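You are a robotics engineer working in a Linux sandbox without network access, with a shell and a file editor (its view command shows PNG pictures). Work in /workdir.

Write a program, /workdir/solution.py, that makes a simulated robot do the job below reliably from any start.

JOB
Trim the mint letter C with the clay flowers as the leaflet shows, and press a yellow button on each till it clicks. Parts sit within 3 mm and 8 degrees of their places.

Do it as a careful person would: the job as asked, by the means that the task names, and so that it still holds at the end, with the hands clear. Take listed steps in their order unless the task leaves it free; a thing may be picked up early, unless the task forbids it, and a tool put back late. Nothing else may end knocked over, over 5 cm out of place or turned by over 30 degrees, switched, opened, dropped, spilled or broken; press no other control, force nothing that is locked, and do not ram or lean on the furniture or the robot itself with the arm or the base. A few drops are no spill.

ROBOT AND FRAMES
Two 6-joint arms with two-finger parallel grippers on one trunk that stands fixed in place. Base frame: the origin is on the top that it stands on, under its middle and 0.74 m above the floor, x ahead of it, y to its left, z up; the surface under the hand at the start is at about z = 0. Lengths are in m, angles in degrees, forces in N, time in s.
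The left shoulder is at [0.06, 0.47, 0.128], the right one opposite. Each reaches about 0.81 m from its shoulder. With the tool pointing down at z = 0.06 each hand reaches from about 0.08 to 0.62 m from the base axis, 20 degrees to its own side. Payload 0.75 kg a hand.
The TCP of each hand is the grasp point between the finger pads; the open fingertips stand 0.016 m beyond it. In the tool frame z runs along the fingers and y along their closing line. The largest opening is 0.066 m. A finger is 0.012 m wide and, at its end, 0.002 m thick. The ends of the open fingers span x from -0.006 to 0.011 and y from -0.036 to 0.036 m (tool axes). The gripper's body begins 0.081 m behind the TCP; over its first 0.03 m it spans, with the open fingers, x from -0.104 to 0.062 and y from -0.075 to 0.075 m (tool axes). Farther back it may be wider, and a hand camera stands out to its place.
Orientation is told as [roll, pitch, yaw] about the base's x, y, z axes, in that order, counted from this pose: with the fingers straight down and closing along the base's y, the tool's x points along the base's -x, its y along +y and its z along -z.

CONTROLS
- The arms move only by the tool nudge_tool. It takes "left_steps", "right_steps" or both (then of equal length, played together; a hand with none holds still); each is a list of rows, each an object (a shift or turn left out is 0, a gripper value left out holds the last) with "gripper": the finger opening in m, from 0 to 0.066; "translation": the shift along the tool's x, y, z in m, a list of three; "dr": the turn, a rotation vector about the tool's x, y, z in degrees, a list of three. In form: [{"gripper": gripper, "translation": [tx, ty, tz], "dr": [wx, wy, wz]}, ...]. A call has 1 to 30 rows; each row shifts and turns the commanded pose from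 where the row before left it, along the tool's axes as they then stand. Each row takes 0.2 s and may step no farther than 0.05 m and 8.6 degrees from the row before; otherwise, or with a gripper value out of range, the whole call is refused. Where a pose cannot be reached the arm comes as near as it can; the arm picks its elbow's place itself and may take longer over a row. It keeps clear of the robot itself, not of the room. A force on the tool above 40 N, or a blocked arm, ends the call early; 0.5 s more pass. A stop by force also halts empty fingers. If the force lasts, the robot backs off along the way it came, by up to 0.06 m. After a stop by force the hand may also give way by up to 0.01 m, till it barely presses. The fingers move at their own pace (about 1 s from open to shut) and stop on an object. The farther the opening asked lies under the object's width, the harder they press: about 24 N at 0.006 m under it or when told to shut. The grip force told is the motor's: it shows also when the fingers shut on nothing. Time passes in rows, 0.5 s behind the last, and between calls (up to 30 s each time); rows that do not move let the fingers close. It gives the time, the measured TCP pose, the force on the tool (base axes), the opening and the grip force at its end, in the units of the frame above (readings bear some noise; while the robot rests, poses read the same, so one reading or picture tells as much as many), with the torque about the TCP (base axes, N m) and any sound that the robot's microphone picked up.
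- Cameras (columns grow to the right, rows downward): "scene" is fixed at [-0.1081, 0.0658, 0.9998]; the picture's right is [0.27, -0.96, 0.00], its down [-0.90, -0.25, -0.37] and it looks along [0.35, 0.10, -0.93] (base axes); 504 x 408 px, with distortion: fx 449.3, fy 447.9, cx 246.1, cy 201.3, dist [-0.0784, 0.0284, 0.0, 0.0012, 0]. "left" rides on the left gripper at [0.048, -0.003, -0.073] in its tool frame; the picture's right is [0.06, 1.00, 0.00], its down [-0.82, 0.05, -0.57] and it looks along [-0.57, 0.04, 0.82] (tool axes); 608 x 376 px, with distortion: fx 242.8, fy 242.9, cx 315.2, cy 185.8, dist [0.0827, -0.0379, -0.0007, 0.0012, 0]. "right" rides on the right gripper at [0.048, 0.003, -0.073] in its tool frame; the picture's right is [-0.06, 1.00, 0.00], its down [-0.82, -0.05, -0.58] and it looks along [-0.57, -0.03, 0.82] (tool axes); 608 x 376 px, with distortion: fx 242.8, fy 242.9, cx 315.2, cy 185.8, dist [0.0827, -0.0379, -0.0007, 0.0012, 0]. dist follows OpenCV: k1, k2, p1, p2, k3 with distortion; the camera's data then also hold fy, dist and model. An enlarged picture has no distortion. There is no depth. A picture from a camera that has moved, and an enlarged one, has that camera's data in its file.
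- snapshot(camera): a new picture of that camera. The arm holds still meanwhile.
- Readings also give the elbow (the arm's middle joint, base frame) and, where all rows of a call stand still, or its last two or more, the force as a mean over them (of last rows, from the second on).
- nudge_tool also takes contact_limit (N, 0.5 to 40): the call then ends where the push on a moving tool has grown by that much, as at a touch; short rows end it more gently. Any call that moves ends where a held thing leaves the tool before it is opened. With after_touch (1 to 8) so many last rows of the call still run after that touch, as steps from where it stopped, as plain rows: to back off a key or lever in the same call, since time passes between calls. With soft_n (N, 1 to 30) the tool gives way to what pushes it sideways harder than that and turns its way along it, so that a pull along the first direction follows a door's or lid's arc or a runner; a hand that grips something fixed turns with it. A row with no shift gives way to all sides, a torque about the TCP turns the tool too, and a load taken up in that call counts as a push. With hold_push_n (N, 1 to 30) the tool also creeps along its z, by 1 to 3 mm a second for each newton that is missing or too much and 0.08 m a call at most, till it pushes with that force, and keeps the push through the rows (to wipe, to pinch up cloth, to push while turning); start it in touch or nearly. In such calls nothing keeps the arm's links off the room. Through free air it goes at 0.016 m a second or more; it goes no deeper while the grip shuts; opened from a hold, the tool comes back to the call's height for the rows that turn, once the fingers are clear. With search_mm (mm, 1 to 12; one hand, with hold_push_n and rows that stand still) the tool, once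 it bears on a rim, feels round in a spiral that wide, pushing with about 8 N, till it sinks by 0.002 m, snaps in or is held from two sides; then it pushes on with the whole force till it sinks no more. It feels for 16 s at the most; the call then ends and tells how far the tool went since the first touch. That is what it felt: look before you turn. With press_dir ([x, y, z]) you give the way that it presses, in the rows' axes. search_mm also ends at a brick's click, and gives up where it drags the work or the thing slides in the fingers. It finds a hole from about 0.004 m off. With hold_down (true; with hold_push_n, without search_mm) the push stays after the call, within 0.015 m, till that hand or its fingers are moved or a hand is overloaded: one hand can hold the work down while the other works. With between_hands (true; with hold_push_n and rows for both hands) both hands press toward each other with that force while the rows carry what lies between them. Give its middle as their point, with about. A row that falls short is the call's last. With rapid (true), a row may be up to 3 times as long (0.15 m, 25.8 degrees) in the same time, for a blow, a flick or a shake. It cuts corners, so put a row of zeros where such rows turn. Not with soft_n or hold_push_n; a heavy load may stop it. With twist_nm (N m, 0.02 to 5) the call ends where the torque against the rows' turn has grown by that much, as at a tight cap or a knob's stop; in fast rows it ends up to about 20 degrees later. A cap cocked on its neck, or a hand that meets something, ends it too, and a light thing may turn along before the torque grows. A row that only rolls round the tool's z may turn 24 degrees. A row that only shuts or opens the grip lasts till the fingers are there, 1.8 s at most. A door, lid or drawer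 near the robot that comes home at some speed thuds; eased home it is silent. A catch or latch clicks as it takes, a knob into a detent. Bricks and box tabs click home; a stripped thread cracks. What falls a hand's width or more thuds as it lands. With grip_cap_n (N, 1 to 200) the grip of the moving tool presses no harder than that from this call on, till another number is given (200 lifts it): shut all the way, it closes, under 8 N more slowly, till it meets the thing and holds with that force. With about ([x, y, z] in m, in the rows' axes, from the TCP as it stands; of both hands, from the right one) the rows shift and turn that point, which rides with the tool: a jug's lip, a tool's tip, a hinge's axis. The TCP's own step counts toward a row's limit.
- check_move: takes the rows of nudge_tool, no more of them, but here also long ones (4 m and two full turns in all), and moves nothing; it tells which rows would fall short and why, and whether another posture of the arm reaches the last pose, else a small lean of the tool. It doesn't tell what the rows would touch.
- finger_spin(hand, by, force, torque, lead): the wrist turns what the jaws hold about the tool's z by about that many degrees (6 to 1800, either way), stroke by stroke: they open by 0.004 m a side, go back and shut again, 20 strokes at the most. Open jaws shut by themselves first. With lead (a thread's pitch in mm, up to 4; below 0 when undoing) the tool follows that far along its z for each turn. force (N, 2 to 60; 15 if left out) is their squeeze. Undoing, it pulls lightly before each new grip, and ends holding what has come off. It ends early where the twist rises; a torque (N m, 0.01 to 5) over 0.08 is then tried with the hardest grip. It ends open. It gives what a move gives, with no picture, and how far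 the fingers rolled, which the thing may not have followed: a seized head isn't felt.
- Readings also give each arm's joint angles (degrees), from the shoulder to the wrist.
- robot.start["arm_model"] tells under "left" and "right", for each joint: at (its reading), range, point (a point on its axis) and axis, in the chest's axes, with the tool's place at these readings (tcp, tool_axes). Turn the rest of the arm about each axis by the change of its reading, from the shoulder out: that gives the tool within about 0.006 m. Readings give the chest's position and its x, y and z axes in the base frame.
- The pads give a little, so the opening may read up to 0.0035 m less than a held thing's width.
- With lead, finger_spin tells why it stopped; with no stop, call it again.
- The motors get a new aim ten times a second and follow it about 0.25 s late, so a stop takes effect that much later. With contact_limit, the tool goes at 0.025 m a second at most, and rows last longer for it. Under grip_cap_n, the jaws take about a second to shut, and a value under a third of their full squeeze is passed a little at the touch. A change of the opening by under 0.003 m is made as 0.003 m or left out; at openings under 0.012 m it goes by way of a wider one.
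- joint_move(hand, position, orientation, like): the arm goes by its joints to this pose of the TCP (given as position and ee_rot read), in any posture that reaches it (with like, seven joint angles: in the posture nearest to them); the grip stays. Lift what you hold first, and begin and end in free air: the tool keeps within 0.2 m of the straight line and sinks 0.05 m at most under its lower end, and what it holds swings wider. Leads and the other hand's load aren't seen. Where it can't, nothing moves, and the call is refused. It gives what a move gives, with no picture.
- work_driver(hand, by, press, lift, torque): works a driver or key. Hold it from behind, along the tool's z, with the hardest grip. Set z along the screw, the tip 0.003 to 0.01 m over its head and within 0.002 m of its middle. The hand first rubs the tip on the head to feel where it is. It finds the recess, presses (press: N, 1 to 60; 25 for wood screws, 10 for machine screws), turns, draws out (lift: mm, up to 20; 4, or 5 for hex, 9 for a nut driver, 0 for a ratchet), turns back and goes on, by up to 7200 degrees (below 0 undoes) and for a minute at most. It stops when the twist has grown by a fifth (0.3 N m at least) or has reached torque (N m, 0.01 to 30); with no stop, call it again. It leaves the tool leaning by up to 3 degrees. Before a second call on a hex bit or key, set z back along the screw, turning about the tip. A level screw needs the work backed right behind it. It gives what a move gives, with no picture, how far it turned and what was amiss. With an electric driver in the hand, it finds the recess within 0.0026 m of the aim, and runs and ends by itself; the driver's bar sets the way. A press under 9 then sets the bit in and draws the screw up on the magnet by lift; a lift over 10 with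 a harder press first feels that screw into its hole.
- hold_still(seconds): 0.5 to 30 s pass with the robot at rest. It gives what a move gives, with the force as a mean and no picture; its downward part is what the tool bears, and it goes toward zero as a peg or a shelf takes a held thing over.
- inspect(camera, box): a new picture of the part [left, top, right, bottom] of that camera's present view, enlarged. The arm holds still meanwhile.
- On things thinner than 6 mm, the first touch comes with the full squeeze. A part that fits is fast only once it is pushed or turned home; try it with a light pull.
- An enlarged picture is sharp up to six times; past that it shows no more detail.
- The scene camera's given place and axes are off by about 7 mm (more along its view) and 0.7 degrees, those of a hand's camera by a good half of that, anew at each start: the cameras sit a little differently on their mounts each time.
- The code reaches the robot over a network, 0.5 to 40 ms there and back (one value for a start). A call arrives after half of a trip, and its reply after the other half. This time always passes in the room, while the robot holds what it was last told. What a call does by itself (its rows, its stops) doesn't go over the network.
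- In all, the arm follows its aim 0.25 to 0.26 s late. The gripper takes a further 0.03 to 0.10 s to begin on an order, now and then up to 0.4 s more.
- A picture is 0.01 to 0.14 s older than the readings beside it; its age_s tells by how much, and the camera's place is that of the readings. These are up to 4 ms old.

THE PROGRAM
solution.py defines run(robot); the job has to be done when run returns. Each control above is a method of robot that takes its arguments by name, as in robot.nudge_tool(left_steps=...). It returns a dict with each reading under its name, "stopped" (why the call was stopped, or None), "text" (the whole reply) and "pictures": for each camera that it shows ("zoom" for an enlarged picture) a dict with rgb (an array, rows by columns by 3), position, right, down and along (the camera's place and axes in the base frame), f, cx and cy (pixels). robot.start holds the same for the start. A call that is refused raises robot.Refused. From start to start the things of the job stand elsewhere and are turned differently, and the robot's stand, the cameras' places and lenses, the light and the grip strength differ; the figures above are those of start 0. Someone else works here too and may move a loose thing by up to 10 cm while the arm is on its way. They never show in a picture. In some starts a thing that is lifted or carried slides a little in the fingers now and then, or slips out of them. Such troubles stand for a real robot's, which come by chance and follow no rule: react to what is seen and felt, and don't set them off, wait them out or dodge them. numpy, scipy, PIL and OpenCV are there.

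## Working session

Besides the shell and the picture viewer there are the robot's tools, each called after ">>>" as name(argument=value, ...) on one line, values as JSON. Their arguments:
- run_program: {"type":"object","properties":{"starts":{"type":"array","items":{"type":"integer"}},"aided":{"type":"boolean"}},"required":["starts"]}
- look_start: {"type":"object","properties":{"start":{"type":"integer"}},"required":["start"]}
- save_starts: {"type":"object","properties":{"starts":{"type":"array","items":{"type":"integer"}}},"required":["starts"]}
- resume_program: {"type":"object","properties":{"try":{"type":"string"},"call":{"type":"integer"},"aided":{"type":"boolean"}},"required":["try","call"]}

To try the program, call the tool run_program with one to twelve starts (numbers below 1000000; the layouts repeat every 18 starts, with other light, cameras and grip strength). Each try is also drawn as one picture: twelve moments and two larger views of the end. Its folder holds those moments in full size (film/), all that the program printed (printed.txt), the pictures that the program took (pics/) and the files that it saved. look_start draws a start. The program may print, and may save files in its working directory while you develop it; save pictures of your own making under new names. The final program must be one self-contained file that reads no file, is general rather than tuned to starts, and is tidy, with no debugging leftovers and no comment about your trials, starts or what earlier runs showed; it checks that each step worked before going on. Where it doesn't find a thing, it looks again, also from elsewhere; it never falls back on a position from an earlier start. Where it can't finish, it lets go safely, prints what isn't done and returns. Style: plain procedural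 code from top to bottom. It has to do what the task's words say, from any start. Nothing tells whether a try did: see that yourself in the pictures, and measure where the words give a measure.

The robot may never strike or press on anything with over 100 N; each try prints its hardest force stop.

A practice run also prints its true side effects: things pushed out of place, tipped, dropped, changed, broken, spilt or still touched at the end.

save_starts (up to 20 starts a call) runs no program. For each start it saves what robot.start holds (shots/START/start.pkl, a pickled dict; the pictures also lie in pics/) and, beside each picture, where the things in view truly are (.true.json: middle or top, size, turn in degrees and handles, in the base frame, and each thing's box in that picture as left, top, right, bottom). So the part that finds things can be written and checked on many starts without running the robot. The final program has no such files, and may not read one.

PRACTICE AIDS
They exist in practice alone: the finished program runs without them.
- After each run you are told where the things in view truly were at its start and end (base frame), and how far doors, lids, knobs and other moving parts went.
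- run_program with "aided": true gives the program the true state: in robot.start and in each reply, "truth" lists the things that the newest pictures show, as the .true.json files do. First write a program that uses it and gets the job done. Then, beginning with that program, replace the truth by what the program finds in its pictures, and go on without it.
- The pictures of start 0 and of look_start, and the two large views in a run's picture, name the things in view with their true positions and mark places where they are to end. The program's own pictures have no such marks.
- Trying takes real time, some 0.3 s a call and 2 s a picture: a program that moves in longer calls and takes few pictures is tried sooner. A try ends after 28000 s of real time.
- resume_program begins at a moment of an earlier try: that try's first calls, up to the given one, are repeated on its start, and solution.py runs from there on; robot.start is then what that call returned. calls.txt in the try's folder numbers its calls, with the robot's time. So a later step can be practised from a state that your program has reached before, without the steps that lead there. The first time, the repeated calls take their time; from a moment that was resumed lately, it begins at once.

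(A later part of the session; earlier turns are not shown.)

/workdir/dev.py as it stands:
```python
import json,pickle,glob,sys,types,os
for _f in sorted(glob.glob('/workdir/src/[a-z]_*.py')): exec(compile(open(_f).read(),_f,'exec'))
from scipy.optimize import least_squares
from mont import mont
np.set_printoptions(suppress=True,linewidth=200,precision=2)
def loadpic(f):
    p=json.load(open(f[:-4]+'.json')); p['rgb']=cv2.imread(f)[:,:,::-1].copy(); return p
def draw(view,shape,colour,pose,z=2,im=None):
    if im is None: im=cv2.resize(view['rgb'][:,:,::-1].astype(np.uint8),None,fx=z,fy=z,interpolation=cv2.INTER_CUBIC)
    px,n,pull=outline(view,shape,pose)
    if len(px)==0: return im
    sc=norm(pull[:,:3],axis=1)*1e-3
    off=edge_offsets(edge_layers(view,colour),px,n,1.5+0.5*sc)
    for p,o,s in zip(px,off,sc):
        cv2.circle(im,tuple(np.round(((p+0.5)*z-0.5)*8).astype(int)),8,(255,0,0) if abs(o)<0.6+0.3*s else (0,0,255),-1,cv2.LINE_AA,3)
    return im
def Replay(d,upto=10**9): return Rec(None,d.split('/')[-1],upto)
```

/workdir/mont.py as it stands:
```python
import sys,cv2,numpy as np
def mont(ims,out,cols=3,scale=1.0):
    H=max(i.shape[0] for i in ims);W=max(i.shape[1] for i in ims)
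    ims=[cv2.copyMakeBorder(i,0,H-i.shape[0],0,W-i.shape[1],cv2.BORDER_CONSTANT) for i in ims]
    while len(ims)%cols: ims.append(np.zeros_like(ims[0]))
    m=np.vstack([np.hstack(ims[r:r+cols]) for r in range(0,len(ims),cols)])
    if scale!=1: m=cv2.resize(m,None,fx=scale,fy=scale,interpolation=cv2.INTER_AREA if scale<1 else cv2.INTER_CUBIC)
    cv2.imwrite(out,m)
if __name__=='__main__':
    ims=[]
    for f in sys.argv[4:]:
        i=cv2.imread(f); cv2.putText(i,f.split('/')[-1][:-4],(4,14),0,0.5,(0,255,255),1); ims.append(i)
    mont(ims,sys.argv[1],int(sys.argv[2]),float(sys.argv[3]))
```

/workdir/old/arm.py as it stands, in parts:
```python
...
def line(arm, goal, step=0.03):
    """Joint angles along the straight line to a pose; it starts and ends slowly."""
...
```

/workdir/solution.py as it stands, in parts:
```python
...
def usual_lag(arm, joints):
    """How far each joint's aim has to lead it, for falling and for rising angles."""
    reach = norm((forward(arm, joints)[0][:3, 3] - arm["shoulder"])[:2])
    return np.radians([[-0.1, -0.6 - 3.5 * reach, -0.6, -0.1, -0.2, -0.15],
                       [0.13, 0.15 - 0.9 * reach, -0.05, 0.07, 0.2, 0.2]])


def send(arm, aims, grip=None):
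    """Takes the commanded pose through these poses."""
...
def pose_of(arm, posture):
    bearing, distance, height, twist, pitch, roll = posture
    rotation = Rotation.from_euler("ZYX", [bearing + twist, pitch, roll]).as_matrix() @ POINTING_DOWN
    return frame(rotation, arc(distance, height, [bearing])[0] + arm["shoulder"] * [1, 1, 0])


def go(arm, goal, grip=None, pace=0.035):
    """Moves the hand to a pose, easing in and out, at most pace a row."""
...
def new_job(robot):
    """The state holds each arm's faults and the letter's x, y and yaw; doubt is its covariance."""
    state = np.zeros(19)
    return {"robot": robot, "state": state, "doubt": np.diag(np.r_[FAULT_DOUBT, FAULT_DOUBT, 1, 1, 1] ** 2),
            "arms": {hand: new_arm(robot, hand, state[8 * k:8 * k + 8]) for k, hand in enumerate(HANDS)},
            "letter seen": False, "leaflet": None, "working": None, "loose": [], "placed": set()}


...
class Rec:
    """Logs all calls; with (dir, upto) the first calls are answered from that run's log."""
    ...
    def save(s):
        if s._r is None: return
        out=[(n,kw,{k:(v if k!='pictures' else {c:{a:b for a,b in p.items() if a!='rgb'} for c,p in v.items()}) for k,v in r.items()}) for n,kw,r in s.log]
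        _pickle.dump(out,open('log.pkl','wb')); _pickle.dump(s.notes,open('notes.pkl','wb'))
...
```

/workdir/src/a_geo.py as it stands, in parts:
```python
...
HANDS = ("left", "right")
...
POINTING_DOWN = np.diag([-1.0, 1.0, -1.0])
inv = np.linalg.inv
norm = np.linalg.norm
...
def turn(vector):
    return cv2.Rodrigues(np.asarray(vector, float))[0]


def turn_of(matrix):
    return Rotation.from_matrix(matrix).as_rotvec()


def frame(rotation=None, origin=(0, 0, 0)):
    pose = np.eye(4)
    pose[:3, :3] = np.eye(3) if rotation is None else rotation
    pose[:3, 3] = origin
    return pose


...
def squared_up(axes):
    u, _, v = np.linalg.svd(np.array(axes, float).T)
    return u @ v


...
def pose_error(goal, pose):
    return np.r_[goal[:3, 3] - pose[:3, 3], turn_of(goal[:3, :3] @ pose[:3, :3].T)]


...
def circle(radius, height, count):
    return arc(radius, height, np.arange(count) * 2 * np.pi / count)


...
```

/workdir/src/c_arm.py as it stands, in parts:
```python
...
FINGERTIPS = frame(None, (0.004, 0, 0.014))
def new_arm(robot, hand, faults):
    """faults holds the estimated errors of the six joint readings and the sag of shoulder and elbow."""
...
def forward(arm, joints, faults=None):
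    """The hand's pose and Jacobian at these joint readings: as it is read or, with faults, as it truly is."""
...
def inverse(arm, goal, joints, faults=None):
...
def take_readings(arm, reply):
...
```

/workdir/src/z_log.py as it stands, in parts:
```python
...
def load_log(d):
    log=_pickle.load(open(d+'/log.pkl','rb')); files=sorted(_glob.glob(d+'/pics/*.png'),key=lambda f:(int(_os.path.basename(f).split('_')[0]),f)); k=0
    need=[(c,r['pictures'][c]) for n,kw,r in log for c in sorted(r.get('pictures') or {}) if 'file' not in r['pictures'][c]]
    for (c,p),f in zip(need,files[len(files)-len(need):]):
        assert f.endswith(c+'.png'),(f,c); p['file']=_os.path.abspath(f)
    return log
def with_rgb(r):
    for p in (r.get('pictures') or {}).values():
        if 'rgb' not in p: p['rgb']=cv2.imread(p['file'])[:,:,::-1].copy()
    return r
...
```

```bash
cd /workdir; grep -n "PLAN\|MISHAP\|press\|sits" runs/014_start3/dbg.txt | cut -c1-170 | head -40; sed -n '/PLAN (4, .large/,/sits/p' runs/014_start3/dbg.txt | cut -c1-150 | head -70
```

```text
38:37 PLAN (4, 'large', 'pink') [ 194. -307.    0.] right 8.0 None
115:96 MISHAP the part could not be lined up with its peg
175:144 sits (4, 'large', 'pink') 0.96 92 [ 0.36 -0.46 -0.73] [-0.23 -0.14  2.39]
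176:144 PLAN (2, 'large', 'purple') [198. 100.   0.] left 16.0 None
245:200 sits (2, 'large', 'purple') 0.97 93 [-0.45  0.62 -0.29] [-0.27  0.17  0.8 ]
246:200 PLAN (0, 'large', 'white') [ 473. -166.    0.] right 16.0 None
255:208 MISHAP the large white flower was lost from sight
263:221 PLAN (0, 'large', 'white') [ 568. -135.    0.] right 32.0 None
312:261 sits (0, 'large', 'white') 0.98 94 [ 0.26  0.87 -0.33] [-0.03  0.12 -0.37]
313:261 PLAN (5, 'small', 'purple') [348. 250.   0.] left -24.0 None
375:311 sits (5, 'small', 'purple') 0.89 85 [ 0.9  -0.15  0.1 ] [ 0.77 -2.06 -0.79]
376:311 PLAN (3, 'small', 'white') [ 435. -261.    0.] right -16.0 None
422:349 sits (3, 'small', 'white') 0.96 92 [-0.75 -0.03  0.03] [0.53 2.31 0.31]
423:349 PLAN (1, 'small', 'pink') [123.  -2.   0.] right -24.0 None
468:386 sits (1, 'small', 'pink') 0.96 92 [-0.45 -0.03 -0.28] [ 2.11  1.63 -1.22]
471:389 sits (4, 'large', 'pink') 0.96 92 [ 0.28 -0.59 -0.68] [-0.81 -0.3   2.34]
475:393 sits (2, 'large', 'purple') 0.96 92 [-0.47  0.78 -0.41] [0.19 0.56 0.91]
479:397 sits (0, 'large', 'white') 0.97 93 [ 0.35  1.36 -0.34] [ 0.76 -0.77 -0.54]
482:401 sits (5, 'small', 'purple') 0.97 93 [ 0.73 -0.68 -0.63] [-1.27 -1.53 -0.88]
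486:407 sits (3, 'small', 'white') 0.97 93 [-0.3  -1.52 -0.41] [-1.95  0.91  0.92]
490:412 sits (1, 'small', 'pink') 0.96 92 [-0.39  0.21 -0.48] [ 2.16 -0.14 -0.87]
491:412 PLAN (3, 'button', 'yellow') [402. 189.   0.] left 16.0 None
575:476 MISHAP the part could not be lined up with its peg
634:522 MISHAP the part could not be lined up with its peg
640:529 PLAN (3, 'button', 'yellow') [283.  81.   0.] left 16.0 None
723:593 MISHAP the part could not be lined up with its peg
782:638 MISHAP the part could not be lined up with its peg
788:646 PLAN (3, 'button', 'yellow') [180.  40.   0.] left 16.0 None
865:706 MISHAP the part could not be lined up with its peg
924:751 MISHAP the part could not be lined up with its peg
930:758 PLAN (3, 'button', 'yellow') [180.  50.   0.] left 16.0 None
1007:818 MISHAP the part could not be lined up with its peg
37 PLAN (4, 'large', 'pink') [ 194. -307.    0.] right 8.0 None
38 short left 18 [ 0.07  0.39 -0.04  0.1  -0.2   0.5 ] [11. -1.  5.]  
39 short right 9 [ 0.32  0.31 -0.14  0.06 -0.07 -0.07] [2. 1. 6.]  
40 fit letter 0.9 37 3.9
41 round [('large', 'pink', [196.0, -306.0, 0.0])]
42 fit large 1.0 96 4.5
43 short right 5 [-0.26  0.02  0.03 -0.19 -0.02 -0.01] [-6. -8. -2.]  
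44 short right 4 [ 0.09  0.13 -0.05 -0.16  0.02  0.41] [0. 3. 5.]  
45 fit large 1.0 96 1.9
45 pick 0.006 [ 197.87 -303.56    1.24] [ -0.01   0.12 -20.92]
46 short right 4 [-0.09 -0.16  0.03  0.03  0.02 -0.36] [2. 1. 5.]  
47 fit large 1.0 96 0.9
47 pick 0.0 [ 197.65 -303.85    0.8 ] [-0.41 -0.27 -5.97]
48 short right 3 [-0.17 -0.19  0.19  0.2  -0.11 -0.25] [2. 2. 6.]  
49 fit large 1.0 96 0.4
49 pick None [ 197.81 -303.89    0.48] [-0.6  -0.54 -0.33]
50 grip 0.0464 True
51 short right 4 [-0.03 -0.32  0.2  -0.26 -0.17  0.76] [ -1.  -1. -10.]  
52 held 1.0 80 [ 0.4  -0.13  0.18] [-0.25  0.03 -0.58] 0.0464
53 short right 4 [-0.05  0.02 -0.16 -0.02  0.2   0.04] [  0.  -0. -10.]  
54 short right 20 [ 0.14  0.07 -0.21  0.29  0.04 -0.07] [ -5. -15.  -2.]  
55 held 1.0 80 [ 0.18  0.05 -0.1 ] [ 0.11 -0.09  0.09] 0.0464
56 fit letter 1.0 51 19.8
56 offset [ 0.7  -1.91 40.29] [ 0.11  0.08 -0.11]
57 short right 4 [-0.01  0.05 -0.21  0.16  0.16 -0.32] [2. 5. 6.]  
58 held 1.0 80 [-0.02 -0.01  0.01] [-0.09 -0.01 -0.01] 0.0464
59 fit letter 1.0 51 4.8
59 offset [ 0.64  0.44 22.22] [ 0.3  -0.23 -0.09]
60 short right 4 [-0.07 -0.13  0.08 -0.06 -0.2  -0.1 ] [1. 2. 5.]  
61 held 1.0 80 [-0.01 -0.    0.02] [ 0.03  0.03 -0.01] 0.0464
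62 fit letter 0.98 54 3.2
62 offset [-0.53  0.94 17.38] [ 0.19  0.03 -0.1 ]
63 short right 3 [-0.08  0.07 -0.36 -0.09  0.19 -0.1 ] [2. 4. 4.]  
64 held 1.0 80 [ 0.    0.   -0.01] [ 0.03 -0.01  0.01] 0.0464
65 fit letter 0.98 53 3.5
65 offset [-0.84  0.06 16.43] [ 0.08  0.08 -0.01]
66 short right 3 [-0.1   0.03  0.05 -0.11 -0.08  0.26] [-0. -2. -7.]  
67 held 1.0 80 [ 0.    0.   -0.01] [-0.01 -0.02  0.01] 0.0464
68 fit letter 0.98 52 1.7
68 offset [-0.29  1.54 19.07] [ 0.21 -0.05  0.3 ]
69 short right 3 [-0.07  0.11 -0.21  0.01  0.16 -0.11] [2. 3. 4.]  
70 held 1.0 80 [-0. -0.  0.] [-0.02 -0.02 -0.  ] 0.0464
71 fit letter 0.98 52 0.6
71 offset [-0.13  0.93 18.24] [ 0.07 -0.12  0.35]
72 short right 3 [-0.08 -0.11 -0.19  0.   -0.01 -0.07] [-0.  1.  4.]  
73 held 1.0 80 [-0.    0.    0.01] [0.02 0.03 0.  ] 0.0464
74 fit letter 0.98 51 2.0
74 offset [-0.41 -0.01 16.57] [-0.25 -0.04  0.3 ]
75 short right 3 [-0.06 -0.07 -0.35  0.03  0.03  0.23] [-0. -1.  2.]  
76 held 1.0 80 [-0.    0.    0.02] [-0.    0.08 -0.  ] 0.0464
77 fit letter 1.0 52 0.7
77 offset [-0.48 -0.16 14.75] [-0.43 -0.07  0.63]
78 short right 3 [-0.14 -0.02  0.08  0.27 -0.16  0.02] [ 2.  2. -6.]  
79 held 1.0 80 [ 0.    0.01 -0.03] [ 0.02 -0.06  0.02] 0.0464
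80 fit letter 0.98 50 0.9
80 offset [ 0.39  1.43 18.66] [-0.42 -0.42  0.81]
81 short right 3 [-0.05  0.07  0.22  0.   -0.39 -0.01] [-1. -5. -8.]  
82 held 1.0 80 [ 0.   -0.01 -0.  ] [-0.02 -0.04  0.01] 0.0464
83 fit letter 0.98 51 1.0
83 offset [-0.04  1.01 20.86] [-0.67 -0.12  0.83]
84 short right 3 [-0.02 -0.01 -0.14 -0.11  0.47  0.02] [1. 5. 5.]  
85 held 1.0 80 [-0.    0.    0.01] [-0.01  0.03 -0.02] 0.0464
86 fit letter 0.98 51 0.8
86 offset [ 0.33  2.61 17.55] [-0.42 -0.1   0.81]
87 short right 3 [-0.05  0.   -0.35 -0.06  0.37  0.25] [-1. -2.  2.]  
88 held 1.0 80 [0.   0.   0.01] [-0.01  0.03  0.01] 0.0464
89 fit letter 0.96 51 0.2
89 offset [-0.12  0.95 16.24] [-0.94  0.04  1.2 ]
90 short right 3 [-0.07  0.05  0.3   0.03 -0.4   0.04] [-2. -5. -7.]  
91 held 1.0 80 [ 0.   -0.   -0.01] [ 0.01 -0.04 -0.  ] 0.0464
```

```bash
cd /workdir && cat > j1.py <<'EOF'
exec(open('dev.py').read())
def track(d):
    log=load_log('runs/'+d); R=types.SimpleNamespace(start=with_rgb(log[0][2]))
    arms={h:new_arm(R,h,np.zeros(8)) for h in HANDS}; out={h:[] for h in HANDS}; t=0
    for n,(name,kw,r) in enumerate(log[1:],1):
        t0=t; t=r.get('t',t)
        for h,a in arms.items():
            rows=[]; qa=None
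            if name=='joint_move' and kw['hand']==h:
                a['aim']=frame(Rotation.from_euler('xyz',kw['orientation'],degrees=True).as_matrix()@POINTING_DOWN,kw['position'])@FINGERTIPS
            if name=='nudge_tool' and h+'_steps' in kw and a['aim'] is not None:
                q=a['joints']
                for row in kw[h+'_steps']:
                    a['aim']=a['aim']@inv(FINGERTIPS)@frame(turn(np.radians(row.get('dr',[0,0,0]))),row.get('translation',[0,0,0]))@FINGERTIPS
                    q=inverse(a,a['aim'],q); rows.append(q)
                if r['stopped'] or 'hold_push_n' in kw: a['aim']=None
            if h+'_position' in r: take_readings(a,r)
            elif r.get('pictures') and kw.get('camera')==h:
                p=list(r['pictures'].values())[0]; a['joints']=inverse(a,frame(squared_up([p['right'],p['down'],p['along']]),p['position'])@inv(a['read mount']),a['joints'])
            else: continue
            out[h].append(dict(n=n,name=name,t=r.get('t'),rows=np.array(rows),q=a['joints'].copy(),aim=None if a['aim'] is None else inverse(a,a['aim'],a['joints']),force=r.get(h+'_force'),torque=r.get(h+'_wrist_torque'),J=forward(a,a['joints'])[1],P=forward(a,a['joints'])[0],sh=a['shoulder'],grip=r.get(h+'_grip_force')))
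    return out
if __name__=='__main__':
    for d in sys.argv[1:]: pickle.dump(track(d),open(f'runs/{d}/track.pkl','wb'))
EOF
python3 j1.py 014_start3 014_start0; cat > q.py <<'EOF'
exec(open('dev.py').read())
T=pickle.load(open('runs/014_start3/track.pkl','rb'))['right']
last=None
for e in T:
    if 56<=e['n']<=92:
        print(e['n'],e['name'][:4],e['t'],len(e['rows']),'dq',np.degrees(e['q']-last['q']),'daim',np.degrees(e['aim']-last['aim']) if len(e['rows']) else '','lead',np.degrees(e['aim']-e['q']) if len(e['rows']) else '')
    last=e
EOF
python3 q.py; sed -n 55,70p runs/014_start3/calls.txt | tr '\n' ';'
```

```text
56 snap None 0 dq [-0.01  0.   -0.   -0.   -0.01 -0.02] daim  lead 
57 nudg 94.9 4 dq [ 0.21  1.38  1.34 -0.42 -2.61  0.8 ] daim [ 0.06  1.59  1.88 -0.44 -2.82  0.76] lead [-0.03 -0.14 -0.06  0.03 -0.14 -0.18]
58 insp None 0 dq [-0.05  0.12 -0.25  0.12  0.01 -0.15] daim  lead 
59 snap None 0 dq [-0.    0.01  0.01  0.   -0.01  0.  ] daim  lead 
60 nudg 96.4 4 dq [ 0.07  0.42  0.29  0.17 -0.3   0.12] daim [ 0.    0.4   0.2   0.4  -0.55 -0.03] lead [-0.05 -0.28  0.09  0.14 -0.39 -0.19]
61 insp None 0 dq [-0.08  0.1  -0.23  0.17 -0.03 -0.15] daim  lead 
62 snap None 0 dq [0. 0. 0. 0. 0. 0.] daim  lead 
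63 nudg 97.7 3 dq [ 0.08 -0.07  0.36 -0.14  0.01  0.16] daim [ 0.   -0.    0.   -0.23  0.57 -0.06] lead [-0.04 -0.31 -0.04 -0.12  0.21 -0.26]
64 insp None 0 dq [-0.11  0.09 -0.25  0.14  0.02 -0.17] daim  lead 
65 snap None 0 dq [ 0.    0.   -0.   -0.    0.01 -0.  ] daim  lead 
66 nudg 99.0 3 dq [ 0.1  -0.14 -0.18 -0.12  0.28 -0.2 ] daim [-0.   -1.98 -1.24 -0.07  0.17 -0.09] lead [-0.04 -2.23 -0.85 -0.2   0.07  0.03]
67 insp None 0 dq [-0.07  0.15 -0.33  0.11  0.04 -0.11] daim  lead 
68 snap None 0 dq [-0. -0.  0.  0. -0. -0.] daim  lead 
69 nudg 100.3 3 dq [ 0.07 -0.04  0.31 -0.23  0.05  0.16] daim [ 0.    2.22  0.68 -0.07  0.27 -0.13] lead [-0.03 -0.12 -0.14 -0.16  0.25 -0.16]
70 insp None 0 dq [-0.07  0.08 -0.19  0.14 -0.08 -0.16] daim  lead 
71 snap None 0 dq [ 0.    0.   -0.   -0.    0.01 -0.  ] daim  lead 
72 nudg 101.6 3 dq [ 0.08  0.11  0.19 -0.12  0.24  0.08] daim [ 0.   -0.    0.    0.02  0.11  0.01] lead [-0.04 -0.31 -0.14 -0.16  0.2  -0.06]
73 insp None 0 dq [-0.09  0.13 -0.28  0.14 -0.02 -0.11] daim  lead 
74 snap None 0 dq [ 0.  0. -0. -0.  0. -0.] daim  lead 
75 nudg 102.9 3 dq [ 0.06  0.07  0.35 -0.15 -0.07 -0.18] daim [ 0.   -0.    0.    0.02 -0.53 -0.13] lead [ 0.   -0.51 -0.21 -0.13 -0.24  0.1 ]
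76 insp None 0 dq [-0.05  0.11 -0.29  0.13 -0.02 -0.06] daim  lead 
77 snap None 0 dq [ 0.    0.01 -0.02  0.    0.   -0.01] daim  lead 
78 nudg 104.2 3 dq [ 0.14 -0.21 -0.36 -0.36  0.59 -0.04] daim [-0.   -1.81 -1.28  0.03  0.86 -0.5 ] lead [-0.09 -2.24 -0.82  0.13  0.04 -0.29]
79 insp None 0 dq [-0.03  0.11 -0.27  0.06  0.03 -0.02] daim  lead 
80 snap None 0 dq [ 0.   -0.    0.   -0.   -0.01  0.  ] daim  lead 
81 nudg 105.5 3 dq [ 0.05 -0.07 -0.22 -0.    0.79 -0.04] daim [-0.   -0.    0.   -0.    0.47 -0.07] lead [-0.12 -2.28 -0.33  0.08 -0.3  -0.3 ]
82 insp None 0 dq [-0.08  0.1  -0.25  0.14 -0.04 -0.1 ] daim  lead 
83 snap None 0 dq [-0.   -0.    0.    0.   -0.01  0.  ] daim  lead 
84 nudg 106.7 3 dq [ 0.02  0.2   0.4  -0.   -0.66  0.05] daim [-0.    2.41  0.28 -0.   -0.29  0.3 ] lead [-0.06 -0.17 -0.2  -0.06  0.11  0.05]
85 insp None 0 dq [-0.03  0.19 -0.41  0.08  0.08 -0.08] daim  lead 
86 snap None 0 dq [-0.  0. -0.  0.  0. -0.] daim  lead 
87 nudg 108.1 3 dq [ 0.05 -0.    0.35 -0.06  0.33 -0.3 ] daim [ 0.   -0.    0.   -0.01  0.59 -0.47] lead [-0.08 -0.35 -0.13 -0.09  0.28 -0.04]
88 insp None 0 dq [-0.08  0.12 -0.29  0.07  0.03 -0.12] daim  lead 
89 snap None 0 dq [-0.  0. -0.  0.  0. -0.] daim  lead 
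90 nudg 109.3 3 dq [ 0.07 -0.17 -0.45 -0.13  0.91 -0.07] daim [-0.   -1.88 -1.19 -0.01  0.43 -0.23] lead [-0.07 -2.19 -0.58 -0.04 -0.23 -0.08]
91 insp None 0 dq [-0.04  0.11 -0.28  0.06  0.05 -0.02] daim  lead 
92 snap None 0 dq [ 0.    0.02 -0.03  0.    0.01 -0.  ] daim  lead 
55 93.5 s inspect;56 93.5 s snapshot;57 94.9 s nudge_tool;58 95.0 s inspect;59 95.0 s snapshot;60 96.4 s nudge_tool;61 96.4 s inspect;62 96.5 s snapshot;63 97.7 s nudge_tool;64 97.8 s inspect;65 97.8 s snapshot;66 99.0 s nudge_tool;67 99.0 s inspect;68 99.1 s snapshot;69 100.3 s nudge_tool;70 100.3 s inspect;
```

```bash
cd /workdir && cat > q.py <<'EOF'
exec(open('dev.py').read())
def moves(d,h):
    T=pickle.load(open(f'runs/{d}/track.pkl','rb'))[h]; out=[]; last=None
    for e in T:
        if e['name'] not in('nudge_tool','joint_move'): continue
        if last is not None and len(e['rows']) and e['aim'] is not None and last['aim'] is not None:
            out.append(dict(n=e['n'],rows=len(e['rows']),before=np.degrees(last['aim']-last['q']),da=np.degrees(e['aim']-last['aim']),dq=np.degrees(e['q']-last['q']),after=np.degrees(e['aim']-e['q']),r=norm((e['P'][:3,3]-e['sh'])[:2]),q=np.degrees(e['q'])))
        last=e
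    return out
if __name__=='__main__':
  im=np.full((4*330,6*320,3),255,np.uint8)
  for row,(d,h) in enumerate([(d,h) for d in ('014_start3','014_start0') for h in HANDS]):
    M=[m for m in moves(d,h) if m['rows']<=4 and np.abs(m['da']).max()<4]
    for j in range(6):
        x0,y0=320*j+160,330*row+165; S=[100,40,70,100,100,100][j]
        for k in np.arange(-4,4.1,0.5):
            if abs(k*S)<155:
                cv2.line(im,(int(x0+k*S),y0-155),(int(x0+k*S),y0+155),(0,0,0) if k==0 else (215,215,215)); cv2.line(im,(x0-155,int(y0-k*S)),(x0+155,int(y0-k*S)),(0,0,0) if k==0 else (215,215,215))
        cv2.line(im,(x0-150,y0+150),(x0+150,y0-150),(200,200,255))
        for m in M:
            x,y=(m['before'][j]+m['da'][j])*S,m['dq'][j]*S
            big=np.abs(m['dq'][1:3]).max()>0.15
            if abs(x)<158 and abs(y)<160: cv2.circle(im,(int(x0+x),int(y0-y)),2,(0,0,255) if big else (255,0,0),-1)
        cv2.putText(im,f'{d[-6:]} {h} j{j}',(x0-155,y0-145),0,0.45,(0,0,0))
  cv2.imwrite('v/a.png',im)
EOF
python3 q.py && cp q.py j2.py
```

```text
(no output)
```

View /workdir/v/a.png

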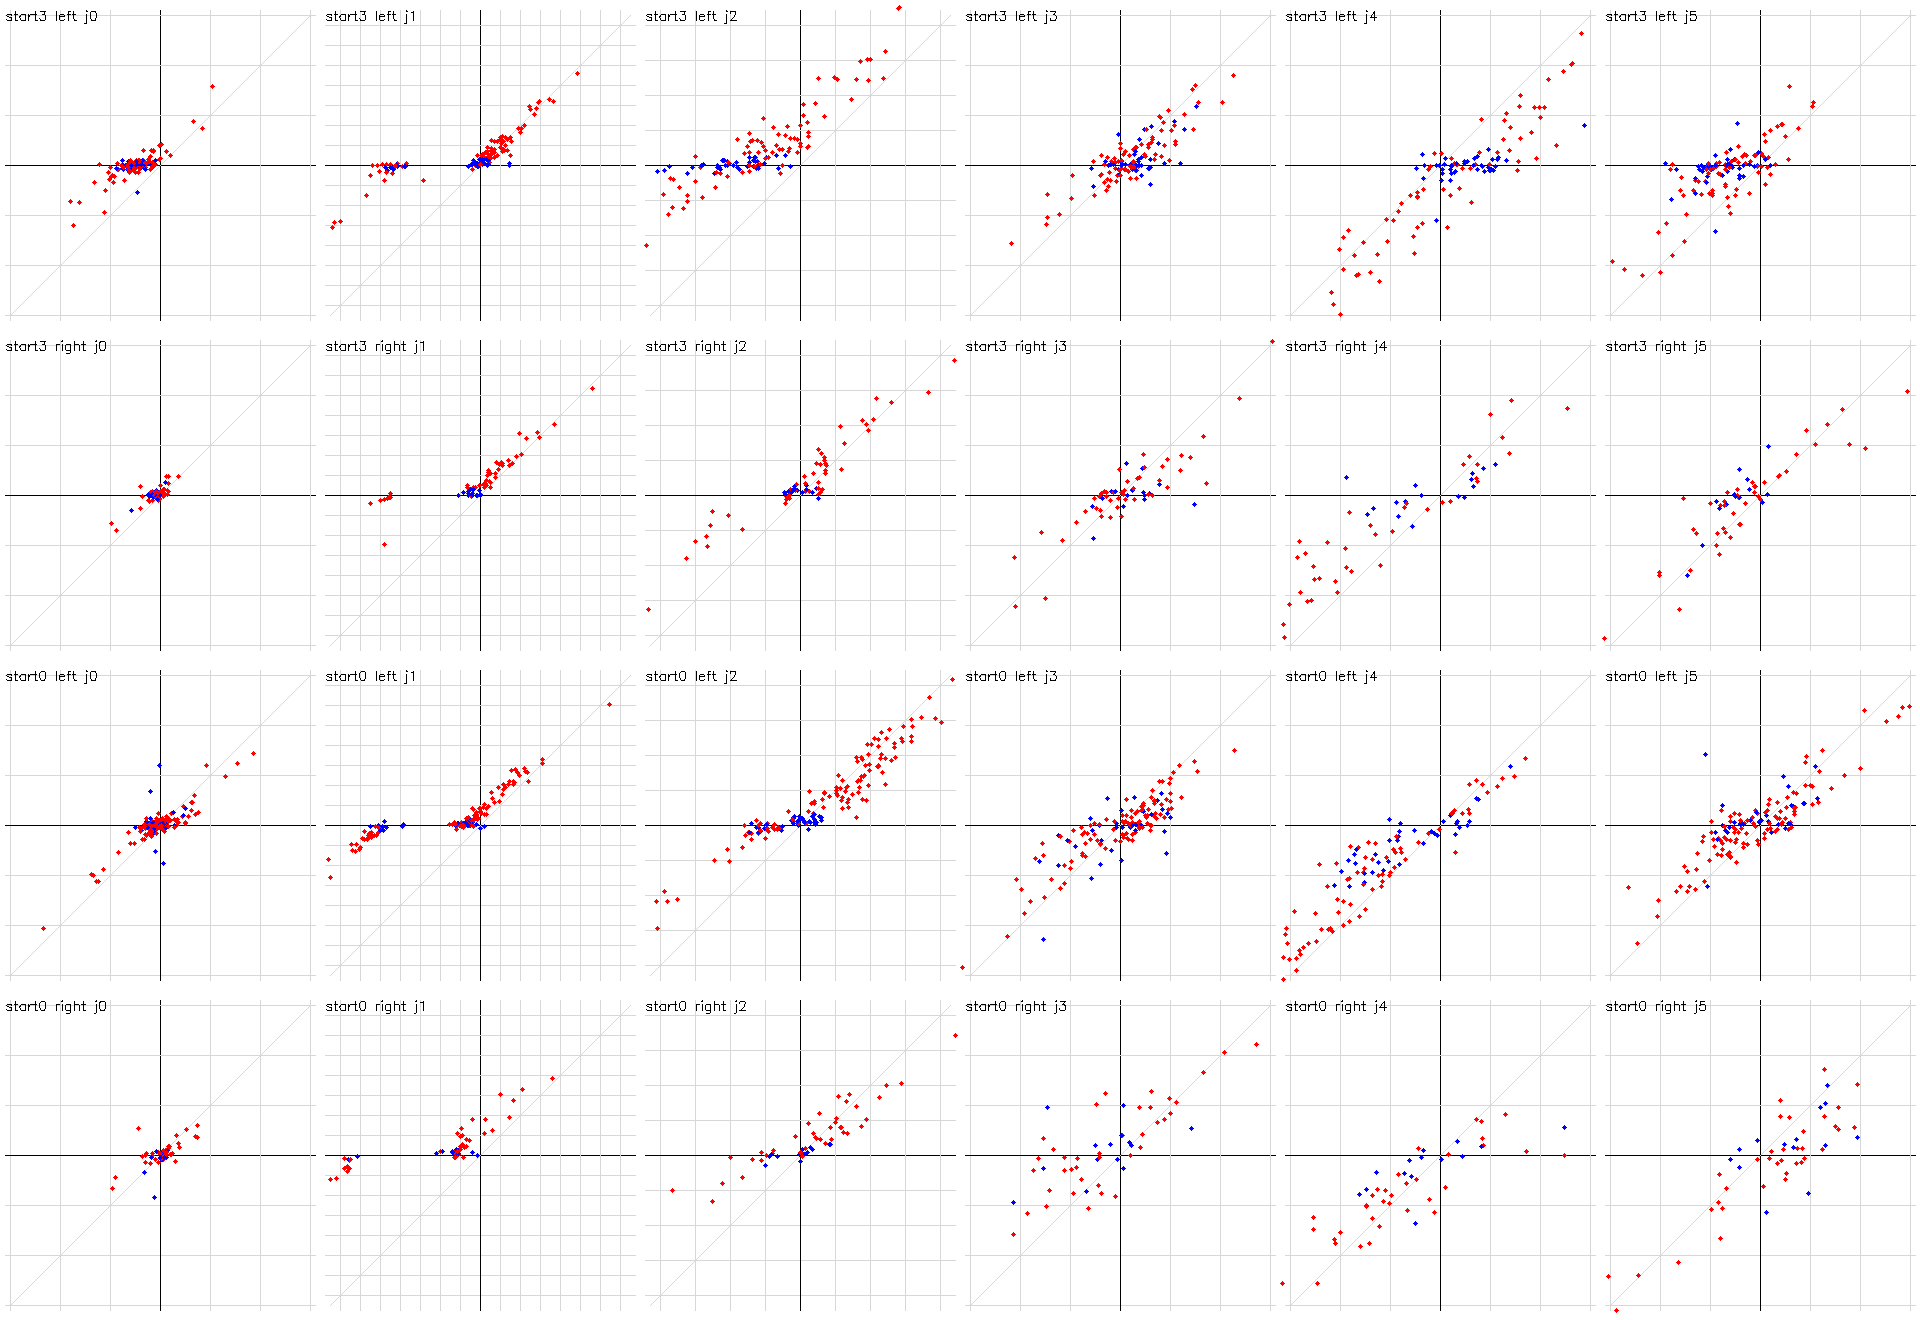

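```bash
cd /workdir && cat > t5.py <<'EOF'

def run(robot):
    global ROBOT
    ROBOT=robot=Rec(robot)
    job=new_job(robot); arm=job['arms']['right']
    go(arm,pose_of(arm,[0.6,0.4,0.15,0,0,0])); go(arm,pose_of(arm,[0.6,0.5,0.08,0,0,0]))
    out=[]
    for j,d in enumerate((0.04,0.2,0.12,0.07,0.07,0.07)):
        q=arm['joints'].copy(); mid=q+usual_lag(arm,q).mean(0)
        for k in list(range(0,14))+list(range(14,-14,-1))+list(range(-14,8)):
            a=mid.copy(); a[j]+=np.radians(d*k)
            r=send(arm,[forward(arm,a)[0]])
            out.append((j,d*k,a,arm['read pose'].copy(),q,forward(arm,q),r['right_joint angles'],r['right_force'],r['right_wrist_torque']))
    _pickle.dump(out,open('stair.pkl','wb')); robot.save()
EOF
cat src/*.py t5.py > solution.py
```

```text
(no output)
```

>>> run_program(starts=[3])

```text
start 3: the program ran to its end; ended at 283 s after 387 calls; force stops 0; side effects: none; picture: runs/015_start3/film.png
truly, at the start (base frame, m): pegged cee letter middle [0.311, -0.026, 0.024], turned -91.0 degrees; large clay flower middle [0.471, -0.159, 0.005], turned -23.0 degrees; small clay flower middle [0.121, -0.002, 0.005], turned 21.0 degrees; large clay flower middle [0.195, 0.101, 0.005], turned -4.0 degrees; small clay flower middle [0.437, -0.259, 0.005], turned -59.0 degrees; large clay flower middle [0.194, -0.304, 0.005], turned -134.0 degrees; small clay flower middle [0.347, 0.252, 0.005], turned -17.0 degrees; flower button middle [0.28, 0.083, 0.007], turned -96.0 degrees; flower button middle [0.402, 0.191, 0.007], turned -177.0 degrees; flower button middle [0.256, -0.139, 0.007], turned 71.0 degrees; flower button middle [0.203, -0.161, 0.007], turned -170.0 degrees; flower button middle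 [0.324, -0.305, 0.007], turned -98.0 degrees; flower button middle [0.291, -0.241, 0.007], turned -137.0 degrees; leaflet middle [0.613, 0.134, 0.133], turned -90.0 degrees
truly, at the end (base frame, m): pegged cee letter middle [0.311, -0.026, 0.024], turned -91.0 degrees; large clay flower middle [0.471, -0.159, 0.005], turned -23.0 degrees; small clay flower middle [0.121, -0.002, 0.005], turned 21.0 degrees; large clay flower middle [0.195, 0.101, 0.005], turned -4.0 degrees; small clay flower middle [0.437, -0.259, 0.005], turned -59.0 degrees; large clay flower middle [0.194, -0.304, 0.005], turned -134.0 degrees; small clay flower middle [0.347, 0.252, 0.005], turned -17.0 degrees; flower button middle [0.28, 0.083, 0.007], turned -96.0 degrees; flower button middle [0.402, 0.191, 0.007], turned -177.0 degrees; flower button middle [0.256, -0.139, 0.007], turned 71.0 degrees; flower button middle [0.203, -0.161, 0.007], turned -170.0 degrees; flower button middle [0.324, -0.305, 0.007], turned -98.0 degrees; flower button middle [0.291, -0.241, 0.007], turned -137.0 degrees; leaflet middle [0.613, 0.134, 0.133], turned -90.0 degrees
```

```bash
cd /workdir && cat > q.py <<'EOF'
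exec(open('dev.py').read())
O=pickle.load(open('runs/015_start3/stair.pkl','rb'))
im=np.full((2*480,3*600,3),255,np.uint8); cols=[(0,0,0),(0,0,255),(0,160,0),(255,0,0),(255,0,255),(0,180,220)]
for j in range(6):
    E=[o for o in O if o[0]==j]; S=220/max(abs(o[1]) for o in E); x0,y0=600*(j%3)+20,480*(j//3)+240
    for k in np.arange(-3,3.1,0.25):
        if abs(k*S)<235: cv2.line(im,(x0,int(y0-k*S)),(x0+560,int(y0-k*S)),(225,225,225))
    P,J=E[0][5]
    D=np.array([np.degrees(np.linalg.solve(J,pose_error(o[3],P))) for o in E])
    xs=x0+np.arange(len(E))*8.7
    cv2.polylines(im,[np.c_[xs,y0-S*np.array([o[1] for o in E])].astype(np.int32)],False,(160,160,160))
    for k in range(6): cv2.polylines(im,[np.c_[xs,y0-S*D[:,k]].astype(np.int32)],False,cols[k],2 if k==j else 1)
    cv2.putText(im,f'j{j}',(x0,y0-220),0,0.6,cols[j])
cv2.imwrite('v/a.png',im)
for o in [o for o in O if o[0]==4][:30]: print(round(o[1],2),o[3][:3,3]*1e3,np.degrees(turn_of(o[3][:3,:3]@POINTING_DOWN)),o[6],o[8])
EOF
python3 q.py
```

```text
0.0 [ 469.26 -186.33   78.52] [-0.19  0.26 34.5 ] [34.8, 31.9, 0.0, 69.6, -0.1, 78.9, 0.2] [0.09, -0.32, -0.01]
0.07 [ 469.26 -186.33   78.62] [-0.19  0.26 34.5 ] [34.8, 31.9, 0.0, 69.5, -0.1, 78.9, 0.2] [0.11, -0.34, -0.01]
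0.14 [ 469.38 -186.21   78.81] [-0.16  0.16 34.5 ] [34.8, 31.9, 0.0, 69.5, -0.1, 78.9, 0.2] [0.06, -0.29, 0.02]
0.21 [ 469.48 -186.11   78.91] [-0.16  0.16 34.5 ] [34.8, 31.9, 0.0, 69.5, -0.1, 78.9, 0.2] [0.08, -0.28, 0.04]
0.28 [ 469.38 -186.01   78.61] [-0.16  0.16 34.5 ] [34.8, 31.9, 0.0, 69.5, -0.1, 78.9, 0.2] [0.1, -0.23, 0.0]
0.35 [ 469.38 -186.01   78.61] [-0.16  0.16 34.5 ] [34.8, 31.9, 0.0, 69.5, -0.1, 78.9, 0.2] [-0.11, -0.03, 0.0]
0.42 [ 469.36 -185.99   78.61] [-0.06  0.19 34.5 ] [34.8, 31.9, 0.0, 69.5, 0.0, 78.9, 0.2] [-0.1, 0.0, 0.02]
0.49 [ 469.26 -185.99   78.61] [-0.06  0.19 34.5 ] [34.8, 31.8, 0.0, 69.5, 0.0, 78.9, 0.2] [-0.11, 0.01, 0.04]
0.56 [ 467.79 -187.4    78.95] [-0.4   0.62 34.5 ] [34.8, 31.8, 0.0, 69.5, -0.2, 79.5, 0.3] [0.22, -0.22, 0.0]
0.63 [ 467.89 -187.3    79.05] [-0.4   0.62 34.5 ] [34.8, 31.9, 0.0, 69.4, -0.2, 79.5, 0.3] [0.02, 0.12, 0.01]
0.7 [ 467.58 -186.88   79.15] [-0.31  0.65 34.5 ] [34.8, 31.8, 0.0, 69.4, -0.1, 79.5, 0.3] [0.0, -0.23, 0.03]
0.77 [ 467.58 -186.68   79.15] [-0.31  0.65 34.5 ] [34.8, 31.9, 0.0, 69.4, -0.1, 79.5, 0.3] [-0.02, -0.2, -0.03]
0.84 [ 467.58 -186.68   79.15] [-0.31  0.65 34.5 ] [34.8, 31.9, 0.0, 69.4, -0.1, 79.5, 0.3] [-0.05, -0.1, -0.02]
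0.91 [ 467.58 -186.78   79.15] [-0.31  0.65 34.5 ] [34.8, 31.8, 0.0, 69.4, -0.1, 79.5, 0.3] [-0.08, -0.1, 0.04]
0.98 [ 467.68 -186.78   79.15] [-0.31  0.65 34.5 ] [34.8, 31.8, 0.0, 69.4, -0.1, 79.5, 0.3] [-0.04, -0.1, -0.03]
0.91 [ 467.68 -186.78   79.15] [-0.31  0.65 34.5 ] [34.8, 31.8, 0.0, 69.4, -0.1, 79.5, 0.3] [-0.01, -0.07, -0.02]
0.84 [ 467.68 -186.88   79.25] [-0.31  0.65 34.5 ] [34.8, 31.8, 0.0, 69.4, -0.1, 79.5, 0.3] [-0.04, -0.1, -0.02]
0.77 [ 467.68 -186.88   79.25] [-0.31  0.65 34.5 ] [34.8, 31.8, 0.0, 69.4, -0.1, 79.5, 0.3] [0.1, -0.29, 0.0]
0.7 [ 467.78 -186.78   79.35] [-0.31  0.65 34.5 ] [34.8, 31.8, 0.0, 69.4, -0.1, 79.5, 0.3] [0.1, -0.26, 0.0]
0.63 [ 467.88 -186.78   79.45] [-0.31  0.65 34.5 ] [34.8, 31.8, 0.0, 69.3, -0.1, 79.5, 0.3] [0.06, -0.24, 0.02]
0.56 [ 467.88 -186.78   79.55] [-0.31  0.65 34.5 ] [34.8, 31.9, 0.0, 69.3, -0.1, 79.5, 0.3] [0.08, -0.22, 0.01]
0.49 [ 468.   -186.77   79.64] [-0.28  0.55 34.5 ] [34.8, 31.9, 0.0, 69.3, -0.1, 79.5, 0.3] [0.08, -0.23, -0.02]
0.42 [ 467.98 -186.78   79.85] [-0.31  0.65 34.5 ] [34.8, 31.9, 0.0, 69.3, -0.1, 79.6, 0.3] [0.14, -0.31, -0.03]
0.35 [ 468.08 -186.68   80.05] [-0.31  0.65 34.5 ] [34.8, 31.9, 0.0, 69.2, -0.1, 79.6, 0.3] [0.1, -0.28, -0.01]
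0.28 [ 469.9  -185.6    80.11] [-0.13  0.07 34.5 ] [34.8, 31.9, 0.0, 69.2, -0.1, 79.1, 0.3] [-0.11, 0.33, 0.0]
0.21 [ 469.9  -185.6    80.01] [-0.13  0.07 34.5 ] [34.8, 31.9, 0.0, 69.2, -0.1, 79.0, 0.3] [-0.07, 0.3, -0.04]
0.14 [ 469.8  -185.6    79.91] [-0.13  0.07 34.5 ] [34.8, 31.9, 0.0, 69.3, -0.1, 79.0, 0.3] [-0.09, 0.28, -0.05]
0.07 [ 469.8  -185.7    79.81] [-0.13  0.07 34.5 ] [34.8, 31.9, 0.0, 69.3, -0.1, 79.0, 0.3] [-0.1, 0.28, -0.04]
0.0 [ 469.8  -185.7    79.81] [-0.13  0.07 34.5 ] [34.8, 31.9, 0.0, 69.3, -0.1, 79.0, 0.3] [0.13, -0.03, -0.02]
-0.07 [ 469.8  -185.6    79.91] [-0.13  0.07 34.5 ] [34.8, 31.9, 0.0, 69.3, -0.1, 79.0, 0.3] [0.15, -0.05, 0.01]
```

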